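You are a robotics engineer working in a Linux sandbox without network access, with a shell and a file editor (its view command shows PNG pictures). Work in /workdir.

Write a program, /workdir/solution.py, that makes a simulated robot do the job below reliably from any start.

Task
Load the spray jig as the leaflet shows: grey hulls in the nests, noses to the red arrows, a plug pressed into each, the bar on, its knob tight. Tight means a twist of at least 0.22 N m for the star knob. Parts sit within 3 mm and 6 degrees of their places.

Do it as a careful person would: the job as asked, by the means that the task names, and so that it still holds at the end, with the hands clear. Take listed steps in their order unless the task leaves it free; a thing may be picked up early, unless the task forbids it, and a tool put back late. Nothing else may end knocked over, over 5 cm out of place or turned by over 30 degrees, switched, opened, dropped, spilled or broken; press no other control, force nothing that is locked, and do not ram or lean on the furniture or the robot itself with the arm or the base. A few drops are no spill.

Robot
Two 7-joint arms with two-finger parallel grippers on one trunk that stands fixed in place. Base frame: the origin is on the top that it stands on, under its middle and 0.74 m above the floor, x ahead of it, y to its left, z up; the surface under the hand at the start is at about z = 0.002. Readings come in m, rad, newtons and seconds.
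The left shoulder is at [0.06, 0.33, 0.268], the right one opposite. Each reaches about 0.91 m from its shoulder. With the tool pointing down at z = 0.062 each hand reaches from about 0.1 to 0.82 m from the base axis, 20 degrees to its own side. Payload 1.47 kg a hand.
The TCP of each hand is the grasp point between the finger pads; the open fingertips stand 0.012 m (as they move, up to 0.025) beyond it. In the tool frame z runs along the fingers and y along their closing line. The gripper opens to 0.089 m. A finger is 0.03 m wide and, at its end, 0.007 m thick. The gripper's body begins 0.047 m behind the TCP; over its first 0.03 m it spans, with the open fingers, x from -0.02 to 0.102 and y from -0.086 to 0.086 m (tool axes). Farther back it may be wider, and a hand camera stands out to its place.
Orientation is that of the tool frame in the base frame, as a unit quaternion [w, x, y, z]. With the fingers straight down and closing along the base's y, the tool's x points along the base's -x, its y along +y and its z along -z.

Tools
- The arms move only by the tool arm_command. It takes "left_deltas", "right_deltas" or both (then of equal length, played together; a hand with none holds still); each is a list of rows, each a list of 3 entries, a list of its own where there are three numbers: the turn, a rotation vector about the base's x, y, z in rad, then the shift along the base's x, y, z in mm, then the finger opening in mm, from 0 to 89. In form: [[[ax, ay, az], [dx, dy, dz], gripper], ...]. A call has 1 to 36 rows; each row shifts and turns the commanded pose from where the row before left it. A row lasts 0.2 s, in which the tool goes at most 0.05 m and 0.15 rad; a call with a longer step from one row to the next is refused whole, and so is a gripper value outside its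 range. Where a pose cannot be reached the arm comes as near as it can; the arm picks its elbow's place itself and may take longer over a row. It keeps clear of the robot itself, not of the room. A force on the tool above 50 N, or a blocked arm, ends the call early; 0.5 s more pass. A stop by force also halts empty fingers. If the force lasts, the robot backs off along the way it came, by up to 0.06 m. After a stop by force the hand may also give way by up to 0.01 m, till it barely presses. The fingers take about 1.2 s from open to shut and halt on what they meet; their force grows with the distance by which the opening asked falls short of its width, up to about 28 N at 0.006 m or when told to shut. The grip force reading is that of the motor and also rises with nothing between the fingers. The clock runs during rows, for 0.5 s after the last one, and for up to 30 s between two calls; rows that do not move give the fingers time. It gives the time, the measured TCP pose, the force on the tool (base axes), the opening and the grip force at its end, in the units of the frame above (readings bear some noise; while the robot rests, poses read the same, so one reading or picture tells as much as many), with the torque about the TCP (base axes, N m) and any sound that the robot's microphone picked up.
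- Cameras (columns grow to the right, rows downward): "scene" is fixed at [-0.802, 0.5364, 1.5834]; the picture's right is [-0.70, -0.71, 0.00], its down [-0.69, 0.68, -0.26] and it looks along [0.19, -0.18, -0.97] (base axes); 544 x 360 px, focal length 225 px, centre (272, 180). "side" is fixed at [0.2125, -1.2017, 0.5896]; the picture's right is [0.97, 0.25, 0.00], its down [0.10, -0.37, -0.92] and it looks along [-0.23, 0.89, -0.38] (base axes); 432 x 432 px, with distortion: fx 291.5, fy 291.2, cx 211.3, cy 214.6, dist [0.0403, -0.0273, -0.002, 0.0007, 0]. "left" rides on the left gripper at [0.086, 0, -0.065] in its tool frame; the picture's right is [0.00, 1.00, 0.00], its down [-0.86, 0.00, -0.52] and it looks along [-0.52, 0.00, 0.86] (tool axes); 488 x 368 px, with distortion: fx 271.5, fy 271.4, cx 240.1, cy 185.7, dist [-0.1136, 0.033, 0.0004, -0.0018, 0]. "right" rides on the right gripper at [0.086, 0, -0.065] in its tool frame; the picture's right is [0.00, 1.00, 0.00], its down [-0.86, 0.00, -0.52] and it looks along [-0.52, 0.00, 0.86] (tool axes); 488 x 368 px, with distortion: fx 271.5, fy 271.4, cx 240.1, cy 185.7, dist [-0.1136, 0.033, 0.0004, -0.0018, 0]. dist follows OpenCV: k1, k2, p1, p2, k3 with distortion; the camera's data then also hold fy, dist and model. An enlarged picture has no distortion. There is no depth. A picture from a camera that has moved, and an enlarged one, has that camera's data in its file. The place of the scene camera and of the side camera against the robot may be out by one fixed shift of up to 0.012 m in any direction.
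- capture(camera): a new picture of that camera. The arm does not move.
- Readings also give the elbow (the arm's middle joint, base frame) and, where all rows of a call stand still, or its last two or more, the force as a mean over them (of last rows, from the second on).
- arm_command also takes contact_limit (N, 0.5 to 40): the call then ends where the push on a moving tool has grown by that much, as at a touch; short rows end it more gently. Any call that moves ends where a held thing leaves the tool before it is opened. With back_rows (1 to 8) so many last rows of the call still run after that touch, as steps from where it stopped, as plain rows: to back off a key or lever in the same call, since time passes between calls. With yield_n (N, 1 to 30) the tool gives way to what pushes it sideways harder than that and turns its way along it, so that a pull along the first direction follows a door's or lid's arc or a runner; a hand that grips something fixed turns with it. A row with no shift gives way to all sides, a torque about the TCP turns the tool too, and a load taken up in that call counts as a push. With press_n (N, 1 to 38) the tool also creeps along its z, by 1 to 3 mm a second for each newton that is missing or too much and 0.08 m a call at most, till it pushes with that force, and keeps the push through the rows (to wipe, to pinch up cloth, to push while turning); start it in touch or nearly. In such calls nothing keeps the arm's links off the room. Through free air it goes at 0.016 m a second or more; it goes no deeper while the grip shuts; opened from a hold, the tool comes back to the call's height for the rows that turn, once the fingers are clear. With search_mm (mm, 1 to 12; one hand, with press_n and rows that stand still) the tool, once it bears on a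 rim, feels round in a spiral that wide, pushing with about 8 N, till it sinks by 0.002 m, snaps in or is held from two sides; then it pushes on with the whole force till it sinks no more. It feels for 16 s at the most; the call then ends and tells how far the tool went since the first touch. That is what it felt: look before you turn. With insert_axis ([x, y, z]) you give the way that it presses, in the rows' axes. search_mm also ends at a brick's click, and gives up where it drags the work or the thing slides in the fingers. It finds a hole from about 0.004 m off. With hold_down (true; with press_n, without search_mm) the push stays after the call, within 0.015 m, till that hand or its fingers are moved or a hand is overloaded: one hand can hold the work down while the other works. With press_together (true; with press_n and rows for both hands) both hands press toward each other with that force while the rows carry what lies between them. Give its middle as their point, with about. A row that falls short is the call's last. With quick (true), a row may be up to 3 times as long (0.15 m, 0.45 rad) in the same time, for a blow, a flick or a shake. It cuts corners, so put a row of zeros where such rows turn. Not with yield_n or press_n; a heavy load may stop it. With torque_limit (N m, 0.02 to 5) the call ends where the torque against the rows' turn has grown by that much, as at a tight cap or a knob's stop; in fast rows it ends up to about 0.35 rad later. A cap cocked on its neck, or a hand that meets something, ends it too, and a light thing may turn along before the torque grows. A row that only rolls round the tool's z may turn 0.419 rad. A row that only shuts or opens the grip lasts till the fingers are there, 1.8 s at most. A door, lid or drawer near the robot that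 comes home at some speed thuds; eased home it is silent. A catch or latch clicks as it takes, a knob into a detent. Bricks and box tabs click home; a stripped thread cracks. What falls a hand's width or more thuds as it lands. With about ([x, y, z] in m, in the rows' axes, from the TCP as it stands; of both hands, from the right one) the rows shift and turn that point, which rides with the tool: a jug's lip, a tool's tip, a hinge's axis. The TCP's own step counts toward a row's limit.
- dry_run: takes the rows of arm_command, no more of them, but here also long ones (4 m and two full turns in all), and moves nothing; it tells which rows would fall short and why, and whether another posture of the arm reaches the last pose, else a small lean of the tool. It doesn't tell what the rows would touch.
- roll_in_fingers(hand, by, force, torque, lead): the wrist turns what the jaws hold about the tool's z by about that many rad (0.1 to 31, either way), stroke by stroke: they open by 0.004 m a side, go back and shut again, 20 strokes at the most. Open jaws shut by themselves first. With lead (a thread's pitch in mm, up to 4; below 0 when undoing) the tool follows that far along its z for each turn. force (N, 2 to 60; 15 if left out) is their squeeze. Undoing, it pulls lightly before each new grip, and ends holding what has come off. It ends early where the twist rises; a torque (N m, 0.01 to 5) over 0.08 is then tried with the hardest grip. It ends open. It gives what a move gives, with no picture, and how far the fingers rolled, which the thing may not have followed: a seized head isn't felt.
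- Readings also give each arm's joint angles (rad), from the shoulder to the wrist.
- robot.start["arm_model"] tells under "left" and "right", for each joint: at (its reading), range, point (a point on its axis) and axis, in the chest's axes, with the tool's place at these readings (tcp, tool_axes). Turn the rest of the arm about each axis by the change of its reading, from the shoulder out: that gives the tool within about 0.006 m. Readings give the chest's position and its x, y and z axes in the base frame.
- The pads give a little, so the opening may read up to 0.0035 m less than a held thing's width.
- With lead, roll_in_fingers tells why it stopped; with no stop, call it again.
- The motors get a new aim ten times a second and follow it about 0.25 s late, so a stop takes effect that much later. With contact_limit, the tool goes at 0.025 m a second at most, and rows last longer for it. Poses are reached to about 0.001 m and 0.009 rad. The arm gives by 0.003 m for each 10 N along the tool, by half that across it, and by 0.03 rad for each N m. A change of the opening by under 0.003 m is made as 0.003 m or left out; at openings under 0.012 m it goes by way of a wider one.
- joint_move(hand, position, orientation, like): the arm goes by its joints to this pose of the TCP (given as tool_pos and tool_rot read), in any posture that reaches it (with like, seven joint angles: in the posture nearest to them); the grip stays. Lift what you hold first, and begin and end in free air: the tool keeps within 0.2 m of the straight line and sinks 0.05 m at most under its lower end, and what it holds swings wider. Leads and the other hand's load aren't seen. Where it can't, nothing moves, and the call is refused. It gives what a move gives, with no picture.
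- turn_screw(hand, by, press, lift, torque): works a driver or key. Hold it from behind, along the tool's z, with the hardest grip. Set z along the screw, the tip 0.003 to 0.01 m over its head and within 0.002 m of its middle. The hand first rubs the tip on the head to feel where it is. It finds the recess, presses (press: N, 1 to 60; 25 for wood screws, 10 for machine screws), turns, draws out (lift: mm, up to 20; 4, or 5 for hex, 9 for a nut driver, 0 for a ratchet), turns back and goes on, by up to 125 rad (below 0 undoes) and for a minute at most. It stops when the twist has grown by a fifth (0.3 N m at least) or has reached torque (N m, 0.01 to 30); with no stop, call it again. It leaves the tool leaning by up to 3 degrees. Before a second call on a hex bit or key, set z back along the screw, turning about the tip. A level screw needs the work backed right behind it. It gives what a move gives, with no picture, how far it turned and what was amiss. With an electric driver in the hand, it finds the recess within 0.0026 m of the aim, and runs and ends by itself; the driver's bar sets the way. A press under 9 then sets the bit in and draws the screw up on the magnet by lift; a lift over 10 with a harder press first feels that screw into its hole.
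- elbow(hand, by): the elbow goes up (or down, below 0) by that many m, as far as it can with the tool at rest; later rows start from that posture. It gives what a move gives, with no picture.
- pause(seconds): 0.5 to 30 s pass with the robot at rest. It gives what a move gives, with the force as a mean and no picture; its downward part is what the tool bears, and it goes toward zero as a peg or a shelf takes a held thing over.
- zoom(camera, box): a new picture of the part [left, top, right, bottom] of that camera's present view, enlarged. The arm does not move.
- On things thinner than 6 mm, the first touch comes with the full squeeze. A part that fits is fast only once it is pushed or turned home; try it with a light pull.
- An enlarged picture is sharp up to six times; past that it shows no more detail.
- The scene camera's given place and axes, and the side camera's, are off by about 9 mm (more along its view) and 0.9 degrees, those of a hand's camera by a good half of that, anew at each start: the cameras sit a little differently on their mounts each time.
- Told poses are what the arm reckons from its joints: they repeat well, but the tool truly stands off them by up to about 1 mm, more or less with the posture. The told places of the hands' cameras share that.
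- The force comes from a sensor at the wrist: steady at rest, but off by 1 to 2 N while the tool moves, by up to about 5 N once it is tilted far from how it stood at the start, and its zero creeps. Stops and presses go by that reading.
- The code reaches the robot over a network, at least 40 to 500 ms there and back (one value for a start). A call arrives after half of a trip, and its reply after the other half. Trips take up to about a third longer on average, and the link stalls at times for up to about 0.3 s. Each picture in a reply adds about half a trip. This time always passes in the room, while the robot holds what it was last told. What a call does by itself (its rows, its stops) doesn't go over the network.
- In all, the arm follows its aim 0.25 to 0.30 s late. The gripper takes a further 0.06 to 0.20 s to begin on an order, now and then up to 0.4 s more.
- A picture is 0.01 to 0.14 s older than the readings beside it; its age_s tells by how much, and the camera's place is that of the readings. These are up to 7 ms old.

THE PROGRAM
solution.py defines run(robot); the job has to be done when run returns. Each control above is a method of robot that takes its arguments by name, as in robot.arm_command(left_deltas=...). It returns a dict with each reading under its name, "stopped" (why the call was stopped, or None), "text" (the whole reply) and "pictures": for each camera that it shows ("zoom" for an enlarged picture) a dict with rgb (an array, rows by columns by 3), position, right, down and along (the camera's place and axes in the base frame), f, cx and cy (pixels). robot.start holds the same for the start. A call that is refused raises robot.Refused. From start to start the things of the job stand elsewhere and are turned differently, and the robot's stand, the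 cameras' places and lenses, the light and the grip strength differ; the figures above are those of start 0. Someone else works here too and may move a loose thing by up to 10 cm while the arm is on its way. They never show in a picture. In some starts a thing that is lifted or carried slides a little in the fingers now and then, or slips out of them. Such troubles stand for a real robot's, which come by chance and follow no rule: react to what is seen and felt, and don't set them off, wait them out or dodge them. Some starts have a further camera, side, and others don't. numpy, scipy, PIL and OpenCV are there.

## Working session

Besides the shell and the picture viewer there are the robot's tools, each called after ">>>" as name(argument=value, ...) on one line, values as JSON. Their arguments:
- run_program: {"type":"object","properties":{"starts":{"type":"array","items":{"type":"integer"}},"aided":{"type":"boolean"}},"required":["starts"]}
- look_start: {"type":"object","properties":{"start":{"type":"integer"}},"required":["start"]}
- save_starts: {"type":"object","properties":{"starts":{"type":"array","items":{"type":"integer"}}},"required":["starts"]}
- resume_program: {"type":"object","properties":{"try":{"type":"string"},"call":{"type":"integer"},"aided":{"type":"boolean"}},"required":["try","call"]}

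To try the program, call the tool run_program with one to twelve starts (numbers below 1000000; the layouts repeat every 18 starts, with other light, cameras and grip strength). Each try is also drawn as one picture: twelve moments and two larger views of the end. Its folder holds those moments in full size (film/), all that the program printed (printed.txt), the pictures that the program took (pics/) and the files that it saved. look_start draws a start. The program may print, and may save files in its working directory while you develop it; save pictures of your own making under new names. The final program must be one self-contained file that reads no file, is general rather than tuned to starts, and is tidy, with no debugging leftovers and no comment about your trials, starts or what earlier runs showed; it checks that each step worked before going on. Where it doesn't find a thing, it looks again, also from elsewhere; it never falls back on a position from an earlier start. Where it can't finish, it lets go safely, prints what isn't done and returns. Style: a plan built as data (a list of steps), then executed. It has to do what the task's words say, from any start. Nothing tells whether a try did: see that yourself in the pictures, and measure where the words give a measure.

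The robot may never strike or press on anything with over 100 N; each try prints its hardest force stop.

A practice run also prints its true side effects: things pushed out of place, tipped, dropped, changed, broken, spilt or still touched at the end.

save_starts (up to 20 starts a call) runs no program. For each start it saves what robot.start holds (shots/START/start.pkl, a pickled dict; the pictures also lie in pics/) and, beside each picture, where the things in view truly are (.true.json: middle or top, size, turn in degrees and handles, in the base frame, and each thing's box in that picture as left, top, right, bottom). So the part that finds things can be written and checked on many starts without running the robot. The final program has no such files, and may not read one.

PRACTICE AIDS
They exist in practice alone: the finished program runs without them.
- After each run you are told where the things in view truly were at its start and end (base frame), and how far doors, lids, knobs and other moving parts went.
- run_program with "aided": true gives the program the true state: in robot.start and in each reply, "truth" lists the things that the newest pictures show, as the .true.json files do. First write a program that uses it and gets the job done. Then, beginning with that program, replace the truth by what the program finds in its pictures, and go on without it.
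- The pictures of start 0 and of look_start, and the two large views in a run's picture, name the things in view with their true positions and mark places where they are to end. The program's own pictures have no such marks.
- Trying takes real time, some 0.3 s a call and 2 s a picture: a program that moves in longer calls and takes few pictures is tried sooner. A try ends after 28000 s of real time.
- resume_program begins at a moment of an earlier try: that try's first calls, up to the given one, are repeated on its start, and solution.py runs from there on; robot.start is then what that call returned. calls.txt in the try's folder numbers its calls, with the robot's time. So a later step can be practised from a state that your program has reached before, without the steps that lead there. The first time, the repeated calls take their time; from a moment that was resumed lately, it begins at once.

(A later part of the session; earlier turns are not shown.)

```bash
cd /workdir; grep -n -A25 CRASH runs/022_start18/printed.txt | cut -c1-200 | head -60; wc -l src/*.py devtail.py
```

```text
1:CRASH Traceback (most recent call last):
2-  File "solution.py", line 1309, in run
3-    _run(_Proxy(robot))
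4-    ~~~~^^^^^^^^^^^^^^^
5-  File "solution.py", line 1212, in run
6-    step.action(job, *step.arguments)
7-    ~~~~~~~~~~~^^^^^^^^^^^^^^^^^^^^^^
8-  File "solution.py", line 937, in learn_jig
9-    views = [self.find_jig(arm)]
10-             ~~~~~~~~~~~~~^^^^^
11-  File "solution.py", line 929, in find_jig
12-    view = self.overlook(arm, spot, 0.38)
13-  File "solution.py", line 922, in overlook
14-    return self.look_at(arm, spot, distance, angles)
15-           ~~~~~~~~~~~~^^^^^^^^^^^^^^^^^^^^^^^^^^^^^
16-  File "solution.py", line 917, in look_at
17-    self.use(arm).travel(poses, self.blocks())
18-    ~~~~~~~~^^^^^
19-  File "solution.py", line 910, in use
20-    self.park(arm.other)
21-    ~~~~~~~~~^^^^^^^^^^^
22-  File "solution.py", line 906, in park
23-    arm.travel([stance(spot, arm.easy_yaw(spot))], self.blocks())
24-    ~~~~~~~~~~^^^^^^^^^^^^^^^^^^^^^^^^^^^^^^^^^^^^^^^^^^^^^^^^^^^
25-  File "solution.py", line 764, in travel
26-    if all(self.swing(*station) for station in route[1:]):
   90 src/a_geometry.py
  114 src/b_view.py
  124 src/c_fit.py
   56 src/d_shapes.py
  102 src/e_find.py
   64 src/f_room.py
  235 src/g_arm.py
   65 src/h_grasp.py
  363 src/i_job.py
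   91 devtail.py
 1304 total
```

```bash
cd /workdir; cat src/a_*.py src/b_*.py src/c_*.py src/d_*.py
```

```text
"""Load the spray jig: four hulls, a plug in each, the clamp bar, the star knob.

Everything is found with the hand cameras. Each camera's mount is first calibrated on the
jig's red arrows; parts are then located by fitting models of their edges to the pictures.
Lengths are in m and angles in rad; a pose is a 4 x 4 matrix in the base frame.
"""
from collections import namedtuple
from dataclasses import dataclass
from itertools import permutations, product

import cv2
import numpy as np
from scipy.ndimage import gaussian_filter1d
from scipy.optimize import least_squares
from scipy.spatial.transform import Rotation

MM = 0.001
DEG = np.pi / 180
UP = np.array([0.0, 0.0, 1.0])


class Trouble(Exception):
    """A move or a check did not work out; the step may be tried again."""


# ---------------------------------------------------------------- geometry

def turn(x=0.0, y=0.0, z=0.0):
    """The rotation matrix of a rotation vector."""
    return Rotation.from_rotvec([x, y, z]).as_matrix()


def frame(position=(0, 0, 0), axes=np.eye(3)):
    pose = np.eye(4)
    pose[:3, :3], pose[:3, 3] = axes, position
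    return pose


def carry(pose, points):
    """Points given in a pose's own frame, in the frame that the pose is given in."""
    return np.asarray(points, float) @ pose[:3, :3].T + pose[:3, 3]


def unit(vectors):
    return vectors / np.maximum(np.linalg.norm(vectors, axis=-1, keepdims=True), 1e-12)


def wrap(angle):
    return (angle + np.pi) % (2 * np.pi) - np.pi


def heading(vector):
    return np.arctan2(vector[1], vector[0])


def toward(angle):
    return np.array([np.cos(angle), np.sin(angle), 0.0])


def tilt(pose):
    """How far a pose's z leans from straight up."""
    return np.arccos(np.clip(pose[2, 2], -1, 1))


def angle_between(a, b):
    return Rotation.from_matrix(a[:3, :3].T @ b[:3, :3]).magnitude()


def between(a, b, share):
    """The pose that share of the way from a to b."""
    spin = Rotation.from_matrix(b[:3, :3] @ a[:3, :3].T).as_rotvec()
    return frame(a[:3, 3] + share * (b - a)[:3, 3], turn(*share * spin) @ a[:3, :3])


def apart(a, b):
    """The level distance between two points."""
    return np.hypot(a[0] - b[0], a[1] - b[1])


def ring(radius, z, count=48, lobe=0.0):
    """Points round the z axis; `lobe` is the height of six lobes, two of them along y."""
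    angle = np.arange(count) * 2 * np.pi / count
    radius = radius - lobe * np.cos(6 * angle)
    return np.c_[radius * np.cos(angle), radius * np.sin(angle), np.full(count, z)]


def box(xs, ys, zs):
    return np.array([(x, y, z) for x in xs for y in ys for z in zs], float)


# ---------------------------------------------------------------- pictures

PAD_HALF = 16 * MM                              # half the width of a finger
WHITE = 190                                     # the bright level that pictures are scaled to
CHANNELS = {"light": (0.3, 0.5, 0.2), "dark": (0, -1, 0),
            "red": (1, -0.5, -0.5), "blue": (-0.5, -0.5, 1)}


def fingertip(opening):
    """How far the fingertips stand beyond the TCP; they swing on 55 mm links."""
    return np.sqrt(0.055 ** 2 - (opening / 2 - 0.009) ** 2) - 0.030


def finger_blocks(opening):
    """The corners of the fingers and their links, as convex blocks in the tool frame."""
    tip, half = fingertip(opening), opening / 2
    for side in (-1, 1):
        pad = box((-PAD_HALF, PAD_HALF), (half, half + 0.007), (tip - 0.042, tip))
        back = box((-0.009, 0.009), (half + 0.007, half + 0.013), (tip - 0.042, tip - 0.008))
        joint = box((-PAD_HALF, PAD_HALF), (half, half + 0.016), (tip - 0.052, tip - 0.042))
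        knuckle = box((-0.008, 0.008), (half / 2 + 0.04, half / 2 + 0.063), (-0.06, -0.048))
        for block in (np.r_[pad, back], np.r_[joint, knuckle]):
            yield block * (1, side, 1)


class View:
    """A picture of a hand camera; `camera` is that camera's pose in the tool frame."""

    def __init__(self, picture, tool, opening, camera):
        self.rgb = np.asarray(picture["rgb"], np.float32)
        self.rgb *= np.clip(WHITE / np.percentile(self.rgb.max(axis=2), 95), 0.7, 2.5)
        self.focal = np.array([picture["f"], picture.get("fy", picture["f"])])
        self.middle = np.array([picture["cx"], picture["cy"]]) - 0.5
        self.lens = np.array(picture.get("dist", np.zeros(5)), float)
        self.tool, self.opening = tool, opening
        self.channels = {name: self.rgb @ np.float32(mix) for name, mix in CHANNELS.items()}
        self.remount(camera)

    def remount(self, camera):
        self.pose = self.tool @ camera
        self.eye = self.pose[:3, 3]
        self._free = None

    def project(self, points):
        local = (points - self.eye) @ self.pose[:3, :3]
        depth = np.maximum(local[..., 2], 1e-3)
        x, y = np.clip(local[..., 0] / depth, -3, 3), np.clip(local[..., 1] / depth, -3, 3)
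        k1, k2, p1, p2, k3 = self.lens
        r2 = x * x + y * y
        radial = 1 + r2 * (k1 + r2 * (k2 + r2 * k3))
        bent = np.stack([x * radial + 2 * p1 * x * y + p2 * (r2 + 2 * x * x),
                         y * radial + 2 * p2 * x * y + p1 * (r2 + 2 * y * y)], axis=-1)
        return bent * self.focal + self.middle

    def cast(self, pixels, z):
        """Where the pixels' rays meet the level z."""
        flat = (np.asarray(pixels, float).reshape(-1, 1, 2) - self.middle) / self.focal
        flat = cv2.undistortPointsIter(flat, np.eye(3), self.lens, None, None, (3, 20, 1e-9))
        rays = np.c_[flat[:, 0], np.ones(len(flat))] @ self.pose[:3, :3].T
        return self.eye + rays * (z - self.eye[2]) / np.minimum(rays[:, 2:], -1e-3)

    def sample(self, image, points):
        """An image of this view's size, read at a grid of points in space."""
        pixels = self.project(points).astype(np.float32)
        return cv2.remap(image, pixels[..., 0], pixels[..., 1], cv2.INTER_LINEAR)

    @property
    def free(self):
        """1 where the picture shows the room, 0 at its border and on the hand's fingers."""
        if self._free is None:
            self._free = np.zeros(self.rgb.shape[:2], np.float32)
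            self._free[2:-2, 2:-2] = 1
            for block in finger_blocks(self.opening):
                corners = self.project(carry(self.tool, block)).round().astype(np.int32)
                cv2.fillConvexPoly(self._free, cv2.convexHull(corners), 0)
        return self._free

    def shows(self, points):
        return self.sample(self.free, np.reshape(points, (1, -1, 3)))[0] > 0.99

    def plan(self, z, cell=1 * MM, span=0.36):
        """The picture as seen from above on the level z: (points, colours, where known)."""
        middle = self.cast([np.array(self.rgb.shape[1::-1]) / 2], z)[0]
        steps = np.arange(-span, span, cell)
        points = np.stack(np.meshgrid(middle[0] + steps, middle[1] + steps, [z]), axis=-1)[:, :, 0]
        return points, self.sample(self.rgb, points), self.sample(self.free, points) > 0.99


def is_red(rgb):
    return rgb[..., 0] > 1.35 * np.maximum(rgb[..., 1], rgb[..., 2]) + 6


def is_blue(rgb):
    return (rgb[..., 2] > 1.5 * rgb[..., 0] + 10) & (rgb[..., 2] > 1.2 * rgb[..., 1] + 4)


def is_green(rgb):
    return (rgb[..., 1] > 1.15 * rgb[..., 0] + 2) & (rgb[..., 1] > 1.04 * rgb[..., 2])


def disc(size):
    return cv2.getStructuringElement(cv2.MORPH_ELLIPSE, (size, size))


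def patches(mask, least, most):
    """The connected patches of a mask with an area in that range, each as its indices."""
    count, labels, stats, _ = cv2.connectedComponentsWithStats(mask.astype(np.uint8))
    for label in range(1, count):
        left, top, width, height, area = stats[label]
        if least <= area <= most:
            rows, columns = np.nonzero(labels[top:top + height, left:left + width] == label)
            yield rows + top, columns + left


# ---------------------------------------------------------------- fitting shapes to pictures

# Edge points, each with the direction along the edge and the one across it. A "line" is thin
# and dark, a "hole" is dark on its inner side, an "outline" is a solid's edge against the room.
Edges = namedtuple("Edges", "kind points along across")


def straights(kind, segments, z, spacing=2 * MM):
    """Level edges between points given in mm; an outline runs anticlockwise."""
    points, along = [], []
    for start, end in np.array(segments, float) * MM:
        count = max(2, round(np.linalg.norm(end - start) / spacing))
        points += [(*point, z) for point in np.linspace(start, end, count)]
        along += [(*unit(end - start), 0)] * count
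    return Edges(kind, np.array(points), np.array(along), np.cross(along, UP))


def holes(radius, z, xs=(0,)):
    outward = np.tile(ring(1, 0, round(radius * 6000)), (len(xs), 1))
    middles = np.repeat([(x, 0, z) for x in xs], len(outward) // len(xs), axis=0)
    return Edges("hole", middles + radius * outward, np.cross(UP, outward), outward)


def outlines(solids, view):
    """The edges that convex solids, given as point clouds, show against their background."""
    pixels = [view.project(solid).astype(np.float32) for solid in solids]
    corners = [cv2.convexHull(shown, returnPoints=False)[:, 0] for shown in pixels]
    for index, solid in enumerate(solids):
        loop = solid[np.r_[corners[index], corners[index][0]]]
        way = np.r_[0, np.cumsum(np.linalg.norm(np.diff(loop, axis=0), axis=1))]
        stations = np.arange(0.5 * MM, way[-1], max(1.2 * MM, way[-1] / 250))
        side = np.searchsorted(way, stations) - 1
        along = unit(loop[side + 1] - loop[side])
        points = loop[side] + along * (stations - way[side])[:, None]
        keep = np.ones(len(points), bool)
        for other in set(range(len(solids))) - {index}:
            polygon = pixels[other][corners[other]]
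            keep &= [cv2.pointPolygonTest(polygon, tuple(pixel), True) < -1
                     for pixel in view.project(points)]
        if keep.any():
            across = np.cross(along, points - view.eye)
            yield Edges("outline", points[keep], along[keep], across[keep])


def edges_in_view(shape, pose, view):
    """The edges of a shape at that pose which face the camera."""
    if not shape.marks:
        yield from outlines([carry(pose, solid) for solid in shape.solids], view)
    elif (view.eye - pose[:3, 3]) @ pose[:3, 2] > 0:
        for kind, points, along, across in shape.marks:
            points, axes = carry(pose, points), pose[:3, :3].T
            along, across = along @ axes, across @ axes
            near = np.sum(across * unit(view.eye - points), axis=1) > -0.25
            keep = near | (kind != "hole")
            if keep.any():
                yield Edges(kind, points[keep], along[keep], across[keep])


def measure(shape, edges, view, reach):
    """Search across each edge point for the edge itself: (points, normals, offsets, found)."""
    rays = edges.points - view.eye
    normals = unit(np.cross(edges.along, rays))
    normals *= np.sign(np.sum(normals * edges.across, axis=1))[:, None]
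    blur = max(np.median(np.linalg.norm(rays, axis=1)) / view.focal[0], 0.25 * MM)
    step = blur / 2
    count = int(reach / step) + 1
    offsets = np.arange(-count - 6, count + 7) * step
    grid = edges.points[:, None] + offsets[:, None] * normals[:, None]
    image = view.channels[shape.colour if edges.kind == "outline" else "light"]
    profile = np.mean([view.sample(image, grid + shift * edges.along[:, None])
                       for shift in (-0.6 * MM, 0, 0.6 * MM)], axis=0)
    if edges.kind == "line":
        response, least = 4 * gaussian_filter1d(profile, 2, order=2), 0.4
    else:
        sign = 1 if edges.kind == "hole" else -1
        response, least = 2 * sign * gaussian_filter1d(profile, 2, order=1), 2.5
    free = view.sample(view.free, grid) > 0.99
    response = np.where(free[:, :-6] & free[:, 6:], response[:, 3:-3], 0)[:, 2:-2]
    offsets = offsets[5:-5]
    best = 1 + np.argmax((response * np.exp(-0.3 * (offsets / reach) ** 2))[:, 1:-1], axis=1)
    before, peak, after = (response[np.arange(len(best)), best + k] for k in (-1, 0, 1))
    fine = np.clip((before - after) / np.minimum(2 * (before - 2 * peak + after), -1e-6), -1, 1)
    shown = free[:, count + 3] & free[:, count + 9]
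    found = (peak > least) & (peak >= 0.9 * np.maximum(before, after))
    return edges.points[shown], normals[shown], (offsets[best] + fine * step)[shown], found[shown]


def measure_all(shape, pose, views, reach):
    parts = [measure(shape, edges, view, reach) for view in views
             for edges in edges_in_view(shape, pose, view)]
    empty = np.zeros((0, 3)), np.zeros((0, 3)), np.zeros(0), np.zeros(0, bool)
    return [np.concatenate(column) for column in zip(empty, *parts)]


def agreement(shape, pose, view):
    """The share of a shape's visible edges that the picture shows where the pose has them.
    Each kind of edge counts the same."""
    slack = 0.35 * MM + 0.4 * np.linalg.norm(pose[:3, 3] - view.eye) / view.focal[0]
    hits = {}
    for edges in edges_in_view(shape, pose, view):
        _, _, offsets, found = measure(shape, edges, view, 2 * MM)
        hits.setdefault(edges.kind, []).extend(found & (abs(offsets) < slack))
    return np.mean([sum(kind) / max(len(kind), 20) for kind in hits.values()] or [0])


def fit(shape, pose, views, slack, axes=np.eye(3), reach=4 * MM):
    """Refine a pose. `slack` is how far it may be off along and about each of `axes`."""
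    slack, total = np.array(slack), np.zeros(6)
    for reach in (reach, reach, 3 * MM, 2 * MM, 1.5 * MM, 1.5 * MM):
        points, normals, offsets, found = measure_all(shape, pose, views, reach)
        points, normals, offsets = points[found], normals[found], offsets[found]
        pivot = carry(pose, shape.middle)
        slope = np.c_[normals @ axes, np.cross(points - pivot, normals) @ axes] * slack
        change = np.zeros(6)
        for scale in (reach, reach / 2, reach / 4, reach / 4):
            weight = 1 / (1 + ((offsets - slope @ change) / scale) ** 2) ** 2 / (1 * MM) ** 2
            change = np.linalg.solve(slope.T * weight @ slope + np.eye(6),
                                     slope.T * weight @ offsets - total)
        total += change
        shift, spin = (change * slack).reshape(2, 3) @ axes.T
        pose = frame(pivot + shift, turn(*spin)) @ frame(-pivot) @ pose
    return pose


# ---------------------------------------------------------------- the parts and the jig

@dataclass(eq=False)
class Shape:
    """A part as the cameras see it. Its origin is on its underside, on its hole or axis."""
    name: str
    solids: list            # convex point clouds
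    colour: str             # the channel in which it stands out, if any
    marks: list             # Edges on its top; without any, it is known by its outline
    period: float           # the turn about z after which it looks the same; 0 if it is round

    @property
    def points(self):
        return np.vstack(self.solids)

    @property
    def cloud(self):
        """Points all through the box that holds it."""
        spans = zip(self.points.min(axis=0), self.points.max(axis=0))
        return box(*(np.linspace(low, high, 2 + int((high - low) / 0.012)) for low, high in spans))

    @property
    def middle(self):
        return np.array([0, 0, self.points[:, 2].max() / 2])


DECK = 21.5 * MM
GROOVES = ([((-50, y), (22, y)) for y in (-18, 18)] + [((-38.2, -15), (-38.2, 15))]
           + [((x, 19 * side), (x, 23 * side))
              for x in (-43, -31.2, -16.3, -3.3, 10.5) for side in (-1, 1)])
HULL = Shape("hull", [box((-0.055, 0.045), (-0.0247, 0.0247), (0, DECK))], None,
             [holes(10.7 * MM, DECK), straights("line", GROOVES, DECK)], 2 * np.pi)        # nose along x
PLUG = Shape("plug", [np.r_[ring(0.0118, 0.018), ring(0.0128, 0.017), ring(0.0128, 0.0063)],
                      np.r_[ring(0.0102, 0.006), ring(0.0100, 0.004), ring(0.0083, 0)]],
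             "red", [], 0)
BAR_RIM = [((-178, -10), (178, -10)), ((180, -8), (180, 8)),
           ((178, 10), (-178, 10)), ((-180, 8), (-180, -8))]
BAR = Shape("bar", [box((-0.18, 0.18), (-0.01, 0.01), (0, 0.012))], "blue",
            [holes(4.9 * MM, 0.012, (-0.1685, 0, 0.1685)),
             straights("outline", BAR_RIM, 0.012, 4 * MM)], np.pi)
KNOB = Shape("knob", [np.r_[ring(0.0162, 0.021, lobe=0.0011), ring(0.0174, 0.019, lobe=0.0012),
                            ring(0.0174, 0.008, lobe=0.0012)],
                      np.r_[ring(0.0092, 0.008), ring(0.0092, 0)]], "dark", [], np.pi / 3)

# The jig's frame is on the table under the stud, with x pointing as the arrows do.
FLOOR = 3 * MM              # loose parts lie on the table, the mat or a tray: this high, +- 3 mm
PLATE = 10 * MM
NESTS = (-0.120, -0.046, 0.046, 0.120)
ARROWS = np.array([(0.053, y, PLATE) for y in NESTS])
POSTS = np.array([(0, -0.1685, 0.059), (0, 0, 0.064), (0, 0.1685, 0.059)])
LEAFLET = -0.165            # the nearest that its front edge comes
WALL = -0.595               # the wall beside the bench
LOOKOUTS = [(-0.02, -0.35, 0), (-0.02, 0.35, 0), (0.16, 0, 0), (-0.07, 0, 0), (0.2, -0.17, 0),
            (0.2, 0.17, 0), (-0.1, -0.42, 0), (-0.1, 0.45, 0)]
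# Until the jig has been seen, the arms move as if the wall and the leaflet were this near.
CRAMPED = frame((0.31, -0.05, 0), turn(z=np.pi))
```

```bash
cd /workdir; sed -n 24,45p runs/022_start18/printed.txt | cut -c1-200; cat src/e_*.py src/f_*.py src/g_*.py
```

```text
    ~~~~~~~~~~^^^^^^^^^^^^^^^^^^^^^^^^^^^^^^^^^^^^^^^^^^^^^^^^^^^
  File "solution.py", line 764, in travel
    if all(self.swing(*station) for station in route[1:]):
       ~~~^^^^^^^^^^^^^^^^^^^^^^^^^^^^^^^^^^^^^^^^^^^^^^^
  File "solution.py", line 764, in <genexpr>
    if all(self.swing(*station) for station in route[1:]):
           ~~~~~~~~~~^^^^^^^^^^
  File "solution.py", line 777, in swing
    reply = self.robot.joint_move(hand=self.name, position=goal[:3, 3].tolist(),
                                  orientation=[w, x, y, z], like=angles.tolist())
  File "solution.py", line 1250, in call
    if k == "dry_run":
       ^
UnboundLocalError: cannot access local variable 'k' where it is not associated with a value

.
.
.
.
.
.
.
# ---------------------------------------------------------------- finding things in a picture

def spot_arrows(view):
    """The middles of the small red triangles on the level of the jig's plate."""
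    points, rgb, known = view.plan(PLATE)
    redness = rgb @ np.float32(CHANNELS["red"])
    for rows, columns in patches(is_red(rgb) & known, 90, 330):
        top, left = max(rows.min() - 4, 0), max(columns.min() - 4, 0)
        window = np.s_[top:rows.max() + 5, left:columns.max() + 5]
        if known[window].all():
            low, high = np.percentile(redness[window], (20, 95))
            weight = np.clip((redness[window] - low) / (high - low) - 0.25, 0, 0.5)
            yield np.tensordot(weight, points[window], 2) / weight.sum()


def spot_jig(view):
    """The jig's pose and its four arrows as the view has them, or None."""
    arrows = np.array(list(spot_arrows(view)))
    for a, b in permutations(arrows, 2):
        pose = frame(axes=turn(z=heading(b - a) - np.pi / 2))
        pose[:3, 3] = (a + b) / 2 - carry(pose, ARROWS).mean(axis=0)
        gaps = np.linalg.norm(carry(pose, ARROWS)[:, None] - arrows, axis=2)
        if gaps.min(axis=1).max() < 8 * MM:
            beyond = view.sample(view.rgb, carry(pose, ARROWS + (0.03, 0, 0))[None])
            behind = view.sample(view.rgb, carry(pose, ARROWS - (0.03, 0, 0))[None])
            if is_green(beyond).sum() > is_green(behind).sum():
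                return pose, arrows[gaps.argmin(axis=1)]
    return None


def groove_depth(view, poses):
    """How clearly the picture shows the grooves of a hull's deck at each of these poses."""
    grooves = HULL.marks[1]
    grids = [np.array([carry(pose, grooves.points + shift * grooves.across) for pose in poses])
             for shift in (-2 * MM, 0, 2 * MM)]
    side, groove, other = (view.sample(view.channels["light"], grid) for grid in grids)
    shown = view.sample(view.free, grids[1]) > 0.99
    return np.mean(np.clip(np.minimum(side, other) - groove, -5, 10) * shown, axis=1)


def spot_hulls(view):
    """A hull is a dark hole amid grey; the grooves on its deck tell how it is turned."""
    points, rgb, known = view.plan(FLOOR + DECK)
    light = rgb @ np.float32(CHANNELS["light"])
    dark = light < 0.5 * cv2.morphologyEx(light, cv2.MORPH_CLOSE, np.ones((25, 25)))
    dark = cv2.morphologyEx(np.uint8(dark & known), cv2.MORPH_OPEN, disc(11))
    for patch in patches(dark, 200, 520):
        hole = points[patch].mean(axis=0) - (0, 0, DECK)
        rim = view.sample(view.rgb, hole + ring(0.015, DECK)[None])
        if np.mean(is_blue(rim) | is_green(rim)) < 0.15:
            poses = [frame(hole, turn(z=yaw * DEG)) for yaw in np.arange(0, 360, 1.5)]
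            best = poses[np.argmax(groove_depth(view, poses))]
            yield [best, best @ frame(axes=turn(z=np.pi))]


def spot_plugs(view):
    points, rgb, known = view.plan(FLOOR + 0.012)
    for patch in patches(is_red(rgb) & known, 330, 1500):
        yield [frame(points[patch].mean(axis=0) - (0, 0, 0.012))]


def spot_bars(view):
    """The bar is a long blue strip; of its ends, only one need be in view."""
    points, rgb, known = view.plan(FLOOR + 0.008, span=0.45)
    blue = np.uint8(is_blue(rgb) & known)
    wide = cv2.morphologyEx(blue, cv2.MORPH_OPEN, np.ones((41, 41)))
    wide = cv2.dilate(wide, np.ones((31, 31))) | cv2.dilate(np.uint8(~known), np.ones((9, 9)))
    for patch in patches(blue > wide, 2500, 16000):
        strip = points[patch] - (0, 0, 0.008)
        middle = strip.mean(axis=0)
        along = np.linalg.svd(strip - middle, full_matrices=False)[2][0]
        low, high = np.percentile((strip - middle) @ along, (0.3, 99.7))
        if high - low > 0.15 and len(strip) * MM ** 2 > 0.014 * (high - low):
            yield [frame(middle + shift * along, turn(z=heading(along)))
                   for shift in (low + 0.18, high - 0.18)]


def spot_knobs(view):
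    points, rgb, known = view.plan(FLOOR + 0.014)
    dark = (rgb.max(axis=2) < 0.5 * WHITE) & ~is_green(rgb) & ~is_blue(rgb) & ~is_red(rgb)
    dark = cv2.morphologyEx(np.uint8(dark & known), cv2.MORPH_CLOSE, disc(5))
    for patch in patches(cv2.morphologyEx(dark, cv2.MORPH_OPEN, disc(25)), 600, 2600):
        middle = points[patch].mean(axis=0) - (0, 0, 0.014)
        yield [frame(middle, turn(z=yaw * DEG)) for yaw in (0, 20, 40)]


SPOTTERS = {HULL: spot_hulls, PLUG: spot_plugs, BAR: spot_bars, KNOB: spot_knobs}


def lying(shape):
    """The slack for fitting a part that stands on the bench."""
    return 5 * MM, 5 * MM, 2 * MM, 0, 0, 0.1 * bool(shape.period)


def sight(shape, view):
    """The poses of all parts of that shape which a view shows standing upright."""
    for guesses in SPOTTERS[shape](view):
        poses = [fit(shape, guess, [view], lying(shape)) for guess in guesses]
        scores = [agreement(shape, pose, view) for pose in poses]
        best = np.argmax(groove_depth(view, poses) if shape is HULL else scores)
        if scores[best] > 0.5:
            yield poses[best]
# ---------------------------------------------------------------- room to move

# A box in its own frame, grown by a radius all round.
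Block = namedtuple("Block", "pose low high radius", defaults=(0,))


def block_of(shape, pose):
    return Block(pose, shape.points.min(axis=0), shape.points.max(axis=0))


def column(pose, height, radius):
    return Block(pose, (0, 0, -radius), (0, 0, height - radius), radius)


def rod(start, end, radius):
    spin = Rotation.align_vectors([end - start], [UP])[0].as_matrix()
    return Block(frame(start, spin), (0, 0, 0), (0, 0, np.linalg.norm(end - start)), radius)


MAST = [Block(frame(), (-0.02, -0.02, 0), (0.02, 0.02, 0.05), 0.03),
        Block(frame(), (-0.1, -0.04, 0.075), (0.082, 0.04, 0.112)),
        column(frame((0, 0, 0.11), turn(y=-14 * DEG)), 0.8, 0.022)]


def fixtures(jig):
    """The robot's mast, the jig, the slope of the leaflet behind it and the wall beside it."""
    posts = [column(jig @ frame((0, y, 0)), z + 2 * MM, 7 * MM) for _, y, z in POSTS]
    slope = jig @ frame((LEAFLET, 0, 0), turn(y=-30 * DEG))
    return MAST + posts + [Block(jig, (-0.07, -0.185, 0), (0.065, 0.185, PLATE)),
                           Block(slope, (-0.3, -0.29, 0), (0, 0.29, 0.31)),
                           Block(jig, (-1, -2, -1), (1, WALL, 2))]


def clearances(points, blocks):
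    """Each point's distance to the nearest block; it is below zero inside one."""
    least = np.full(len(points), np.inf)
    for pose, low, high, radius in blocks:
        local = (points - pose[:3, 3]) @ pose[:3, :3]
        out = np.maximum(low - local, local - high)
        distance = np.linalg.norm(np.maximum(out, 0), axis=1) + np.minimum(out.max(axis=1), 0)
        least = np.minimum(least, distance - radius)
    return least


def finger_points(opening):
    """Points all over the fingers, in the tool frame."""
    tip, half, span = fingertip(opening), opening / 2, np.linspace
    finger = np.r_[box(span(-PAD_HALF, PAD_HALF, 5), (half, half + 0.007), span(tip - 0.04, tip, 6)),
                   box((-0.009, 0, 0.009), [half + 0.013], span(tip - 0.05, tip - 0.008, 6))]
    return np.r_[finger, finger * (1, -1, 1)]


def body_points(opening):
    """Points all over the gripper's links and body, its camera and the wrist."""
    span, knuckle = np.linspace, opening / 2 + 0.042
    return np.r_[box((-0.012, 0.012), span(-knuckle, knuckle, 11), [-0.048]),
                 box(span(-0.02, 0.102, 9), span(-0.04, 0.04, 6), (-0.047, -0.08)),
                 *(ring(0.045, z, 12) for z in (-0.09, -0.13, -0.17, -0.22))]


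def elbow_room(tool, opening, blocks):
    """The free distance round a hand at that pose. Its body also has to clear the trays' rims."""
    fingers, body = carry(tool, finger_points(opening)), carry(tool, body_points(opening))
    return min(clearances(np.r_[fingers, body], blocks).min(), body[:, 2].min() - 0.016)
# ---------------------------------------------------------------- the arms

DOWN = np.diag([-1.0, 1.0, -1.0])
WIDE = 0.089                # the widest opening
TRAVEL = 0.078              # nothing on the bench but the leaflet stands this high


class Dropped(Trouble):
    """The held part has left the fingers."""


def stance(position, yaw, lean=0.0):
    """A pose of the tool. Its camera faces along `yaw`; `lean` tips it toward straight down."""
    return frame(position, turn(z=yaw) @ turn(y=lean) @ DOWN)


def raised(pose, by):
    return frame(UP * by) @ pose


def told_pose(picture):
    axes = np.column_stack([picture["right"], picture["down"], picture["along"]])
    return frame(picture["position"], Rotation.from_matrix(axes).as_matrix())


class Linkage:
    """An arm's kinematics, from the model that the robot gives."""

    def __init__(self, start, name):
        model = start["arm_model"][name]
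        chest = frame(start["chest position"], np.transpose(start["chest axes"]))
        self.zero, self.limits = np.array(model["at"]), np.array(model["range"])
        self.points = carry(chest, model["point"])
        self.axes = unit(np.array(model["axis"]) @ chest[:3, :3].T)
        self.tool = chest @ frame(model["tcp"], np.transpose(model["tool_axes"]))
        self.shoulder = self.points[0]
        self.side = np.sign(self.shoulder[1])

    def place(self, angles):
        """The tool's pose, and a point and the axis of each joint."""
        pose, points, axes = np.eye(4), [], []
        for point, axis, change in zip(self.points, self.axes, angles - self.zero):
            points.append(carry(pose, point))
            axes.append(pose[:3, :3] @ axis)
            spin = cv2.Rodrigues(axis * change)[0]
            pose = pose @ frame(point - spin @ point, spin)
        return pose @ self.tool, np.array(points), np.array(axes)

    def twist(self, tool):
        """About how far the last joint is from its middle, where the camera is on the outside."""
        return wrap(heading(tool[:3, 1]) + np.pi / 2 - heading(tool[:3, 3] - self.shoulder))

    def solve(self, tool):
        """The angles for a pose with the elbow straight up, or None if they are out of range."""
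        bearing = heading(carry(tool, (0, 0, -0.2)) - self.shoulder)
        angles = np.array([-self.side * bearing, -0.2, 0, 2.3, 0, 1, self.side * self.twist(tool)])
        for _ in range(25):
            pose, points, axes = self.place(angles)
            spin = cv2.Rodrigues(tool[:3, :3] @ pose[:3, :3].T)[0][:, 0]
            miss = np.r_[(tool - pose)[:3, 3], 0.2 * spin]
            if np.linalg.norm(miss) < 0.3 * MM:
                angles[6] = wrap(angles[6])
                spare = np.minimum(angles - self.limits[:, 0], self.limits[:, 1] - angles)
                return angles if spare.min() > 0.06 else None
            slope = np.c_[np.cross(axes, pose[:3, 3] - points), 0.2 * axes]
            slope[2] = 0
            step = slope @ np.linalg.solve(slope.T @ slope + 1e-4 * np.eye(6), miss)
            angles += step / max(1, 2 * abs(step).max())
        return None


class Arm:
    def __init__(self, robot, name):
        self.robot, self.name = robot, name
        self.linkage = Linkage(robot.start, name)
        self.shoulder, self.side = self.linkage.shoulder, self.linkage.side
        self.other = None           # the robot's other arm
        self.jig = None             # the jig's pose as this arm reckons it
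        self.held = None            # the shape in the fingers
        self.grip = None            # its pose in the tool frame
        self.read(robot.start)
        self.asked = self.opening
        self.aim = self.tool        # the commanded pose, from which the next rows start
        self.mount = np.linalg.inv(self.tool) @ told_pose(robot.start["pictures"][name])
        self.camera = self.mount    # the camera's true pose in the tool frame, once calibrated

    def read(self, reply):
        w, x, y, z = reply[f"{self.name}_tool_rot"]
        self.tool = frame(reply[f"{self.name}_tool_pos"], Rotation.from_quat([x, y, z, w]).as_matrix())
        self.opening = reply[f"{self.name}_gripper_width"]
        self.angles = np.array(reply[f"{self.name}_joint angles"])
        if reply["stopped"]:
            self.aim = self.tool
        if self.held and (self.opening < 6 * MM or "left the tool" in (reply["stopped"] or "")):
            shape, self.held = self.held, None
            raise Dropped(f"the {shape.name} slipped out of the fingers")
        return reply

    def look(self):
        """Take a picture. It tells the tool's orientation more finely than the readings do."""
        picture = self.robot.capture(camera=self.name)["pictures"][self.name]
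        self.tool = frame(self.tool[:3, 3], told_pose(picture)[:3, :3] @ self.mount[:3, :3].T)
        return View(picture, self.tool, self.opening, self.camera)

    # ------------------------------------------------------------ short, straight moves

    def rows(self, goal, step, spin):
        here, rows = self.aim, []
        way = np.linalg.norm((goal - here)[:3, 3])
        count = int(max(way / step, angle_between(here, goal) / spin)) + 1
        for pose in [between(here, goal, (index + 1) / count) for index in range(count)]:
            rotation = Rotation.from_matrix(pose[:3, :3] @ here[:3, :3].T).as_rotvec().round(3)
            shift = ((pose - here)[:3, 3] / MM).round(1)
            here = frame(here[:3, 3] + shift * MM, turn(*rotation) @ here[:3, :3])
            rows.append([rotation.tolist(), shift.tolist(), self.asked / MM])
        return rows

    def rest(self, count):
        return [[[0, 0, 0], [0, 0, 0], self.asked / MM]] * count

    def command(self, rows, **options):
        for first in range(0, len(rows), 36):
            deltas = {f"{self.name}_deltas": rows[first:first + 36]}
            reply = self.read(self.robot.arm_command(**deltas, **options))
            if reply["stopped"]:
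                break
        return reply

    def arrive(self, goal, reply):
        if reply["stopped"] or np.linalg.norm((self.tool - goal)[:3, 3]) > 8 * MM:
            self.aim = self.tool
            raise Trouble(f"the {self.name} arm did not get there ({reply['stopped']})")
        self.aim = between(goal, self.tool, 0.4)            # each reading scatters a little

    def follow(self, goal):
        """Move straight through free air."""
        self.arrive(goal, self.command(self.rows(goal, 0.02, 0.1) + self.rest(2)))

    def feel(self, goal, force, step=4 * MM):
        """Move slowly till the goal is reached or the push has grown by that force."""
        reply = self.command(self.rows(goal, step, 0.05) + self.rest(1), contact_limit=force)
        self.aim = self.tool
        return reply

    def set_fingers(self, opening):
        opening = min(opening, WIDE)
        if opening != self.asked:
            self.asked = opening
            self.command(self.rest(1))

    # ------------------------------------------------------------ long moves, by the joints

    def bulk(self):
        """Points all over the hand and its load, in the tool frame."""
        load = [carry(self.grip, self.held.cloud)] if self.held else []
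        return np.vstack([finger_points(self.opening), body_points(self.opening), *load])

    def links(self):
        """The arm as it stands, as an obstacle for the other."""
        joints = self.linkage.place(self.angles)[1]
        chain = [joints[1], joints[3], joints[5], carry(self.tool, (0, 0, -0.04))]
        return [rod(*ends, 0.07) for ends in zip(chain, chain[1:])]

    def aloft(self, tool, height=TRAVEL):
        """That pose, raised if need be so that the hand and its load are above that height."""
        return raised(tool, max(0, height - carry(tool, self.bulk())[:, 2].min()))

    def link_room(self, angles, blocks):
        """The free distance round the elbow, the forearm and the wrist."""
        joints = self.linkage.place(angles)[1]
        forearm = np.linspace(joints[3], joints[4], 6)
        return (clearances(forearm, blocks) - np.linspace(0.11, 0.07, 6)).min()

    def posture(self, tool, blocks):
        """The joint angles for a pose, or None if the arm can't safely take it."""
        angles = self.linkage.solve(tool)
        return angles if angles is not None and self.link_room(angles, blocks) > 0 else None

    def passes(self, first, last, blocks):
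        """Whether the arm stays in free air, or at least gets no nearer to things, on the way."""
        bulk, room = self.bulk(), []
        for angles in np.linspace(first, last, 4 + int(8 * abs(last - first).max())):
            points = carry(self.linkage.place(angles)[0], bulk)
            room.append(min(self.link_room(angles, blocks), points[:, 2].min() - 0.06,
                            clearances(points, blocks).min() - 8 * MM))
        return min(room) >= min(0, room[0] - 1 * MM)

    def route(self, goal, blocks):
        """The poses, each with its joint angles, by which the arm can swing over to a goal."""
        spot = self.shoulder * (1, 1, 0) + (0.27, -0.15 * self.side, 0)
        hub = stance(spot, self.easy_yaw(spot))
        for lift, detour in product((0, 0.02, 0.06), ([], [hub])):
            poses = [self.aloft(pose, TRAVEL + lift) for pose in (self.aim, *detour, goal)]
            first = self.angles if poses[0][2, 3] < self.aim[2, 3] + 0.01 else self.linkage.solve(poses[0])
            postures = [first] + [self.posture(pose, blocks) for pose in poses[1:]]
            if all(angles is not None for angles in postures) and all(
                    self.passes(*leg, blocks) for leg in zip(postures, postures[1:])):
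                return list(zip(poses, postures))
        return None

    def travel(self, goals, blocks):
        """Go up and across to the first of these poses that can be reached; return it."""
        blocks = blocks + self.other.links()
        for goal in goals:
            route = self.posture(self.aloft(goal), blocks) is not None and self.route(goal, blocks)
            if route:
                self.rise_or_sink(route[0][0])
                if all(self.swing(*station) for station in route[1:]):
                    self.rise_or_sink(self.aloft(goal))
                    return goal
        raise Trouble(f"the {self.name} arm can't get there")

    def rise_or_sink(self, goal):
        if abs(goal - self.aim)[2, 3] > 3 * MM:
            self.follow(goal)

    def swing(self, goal, angles):
        """Go to a pose in that posture; False if the robot finds itself in the way."""
        x, y, z, w = Rotation.from_matrix(goal[:3, :3]).as_quat().tolist()
        try:
            reply = self.robot.joint_move(hand=self.name, position=goal[:3, 3].tolist(),
                                          orientation=[w, x, y, z], like=angles.tolist())
        except self.robot.Refused:
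            return False
        self.arrive(goal, self.read(reply))
        return True

    def easy_yaw(self, position):
        """The yaw that has the wrist in the middle of its range."""
        return heading(position - self.shoulder) + np.pi

    def outlook(self, spot, distance, swing, lean):
        """A pose from which the camera sees a spot at that distance, clear of the fingers."""
        tool = stance(spot, self.easy_yaw(spot) + swing, lean)
        return tool @ frame(-self.camera[:3, 3] - distance * turn(y=-23 * DEG) @ UP)
```

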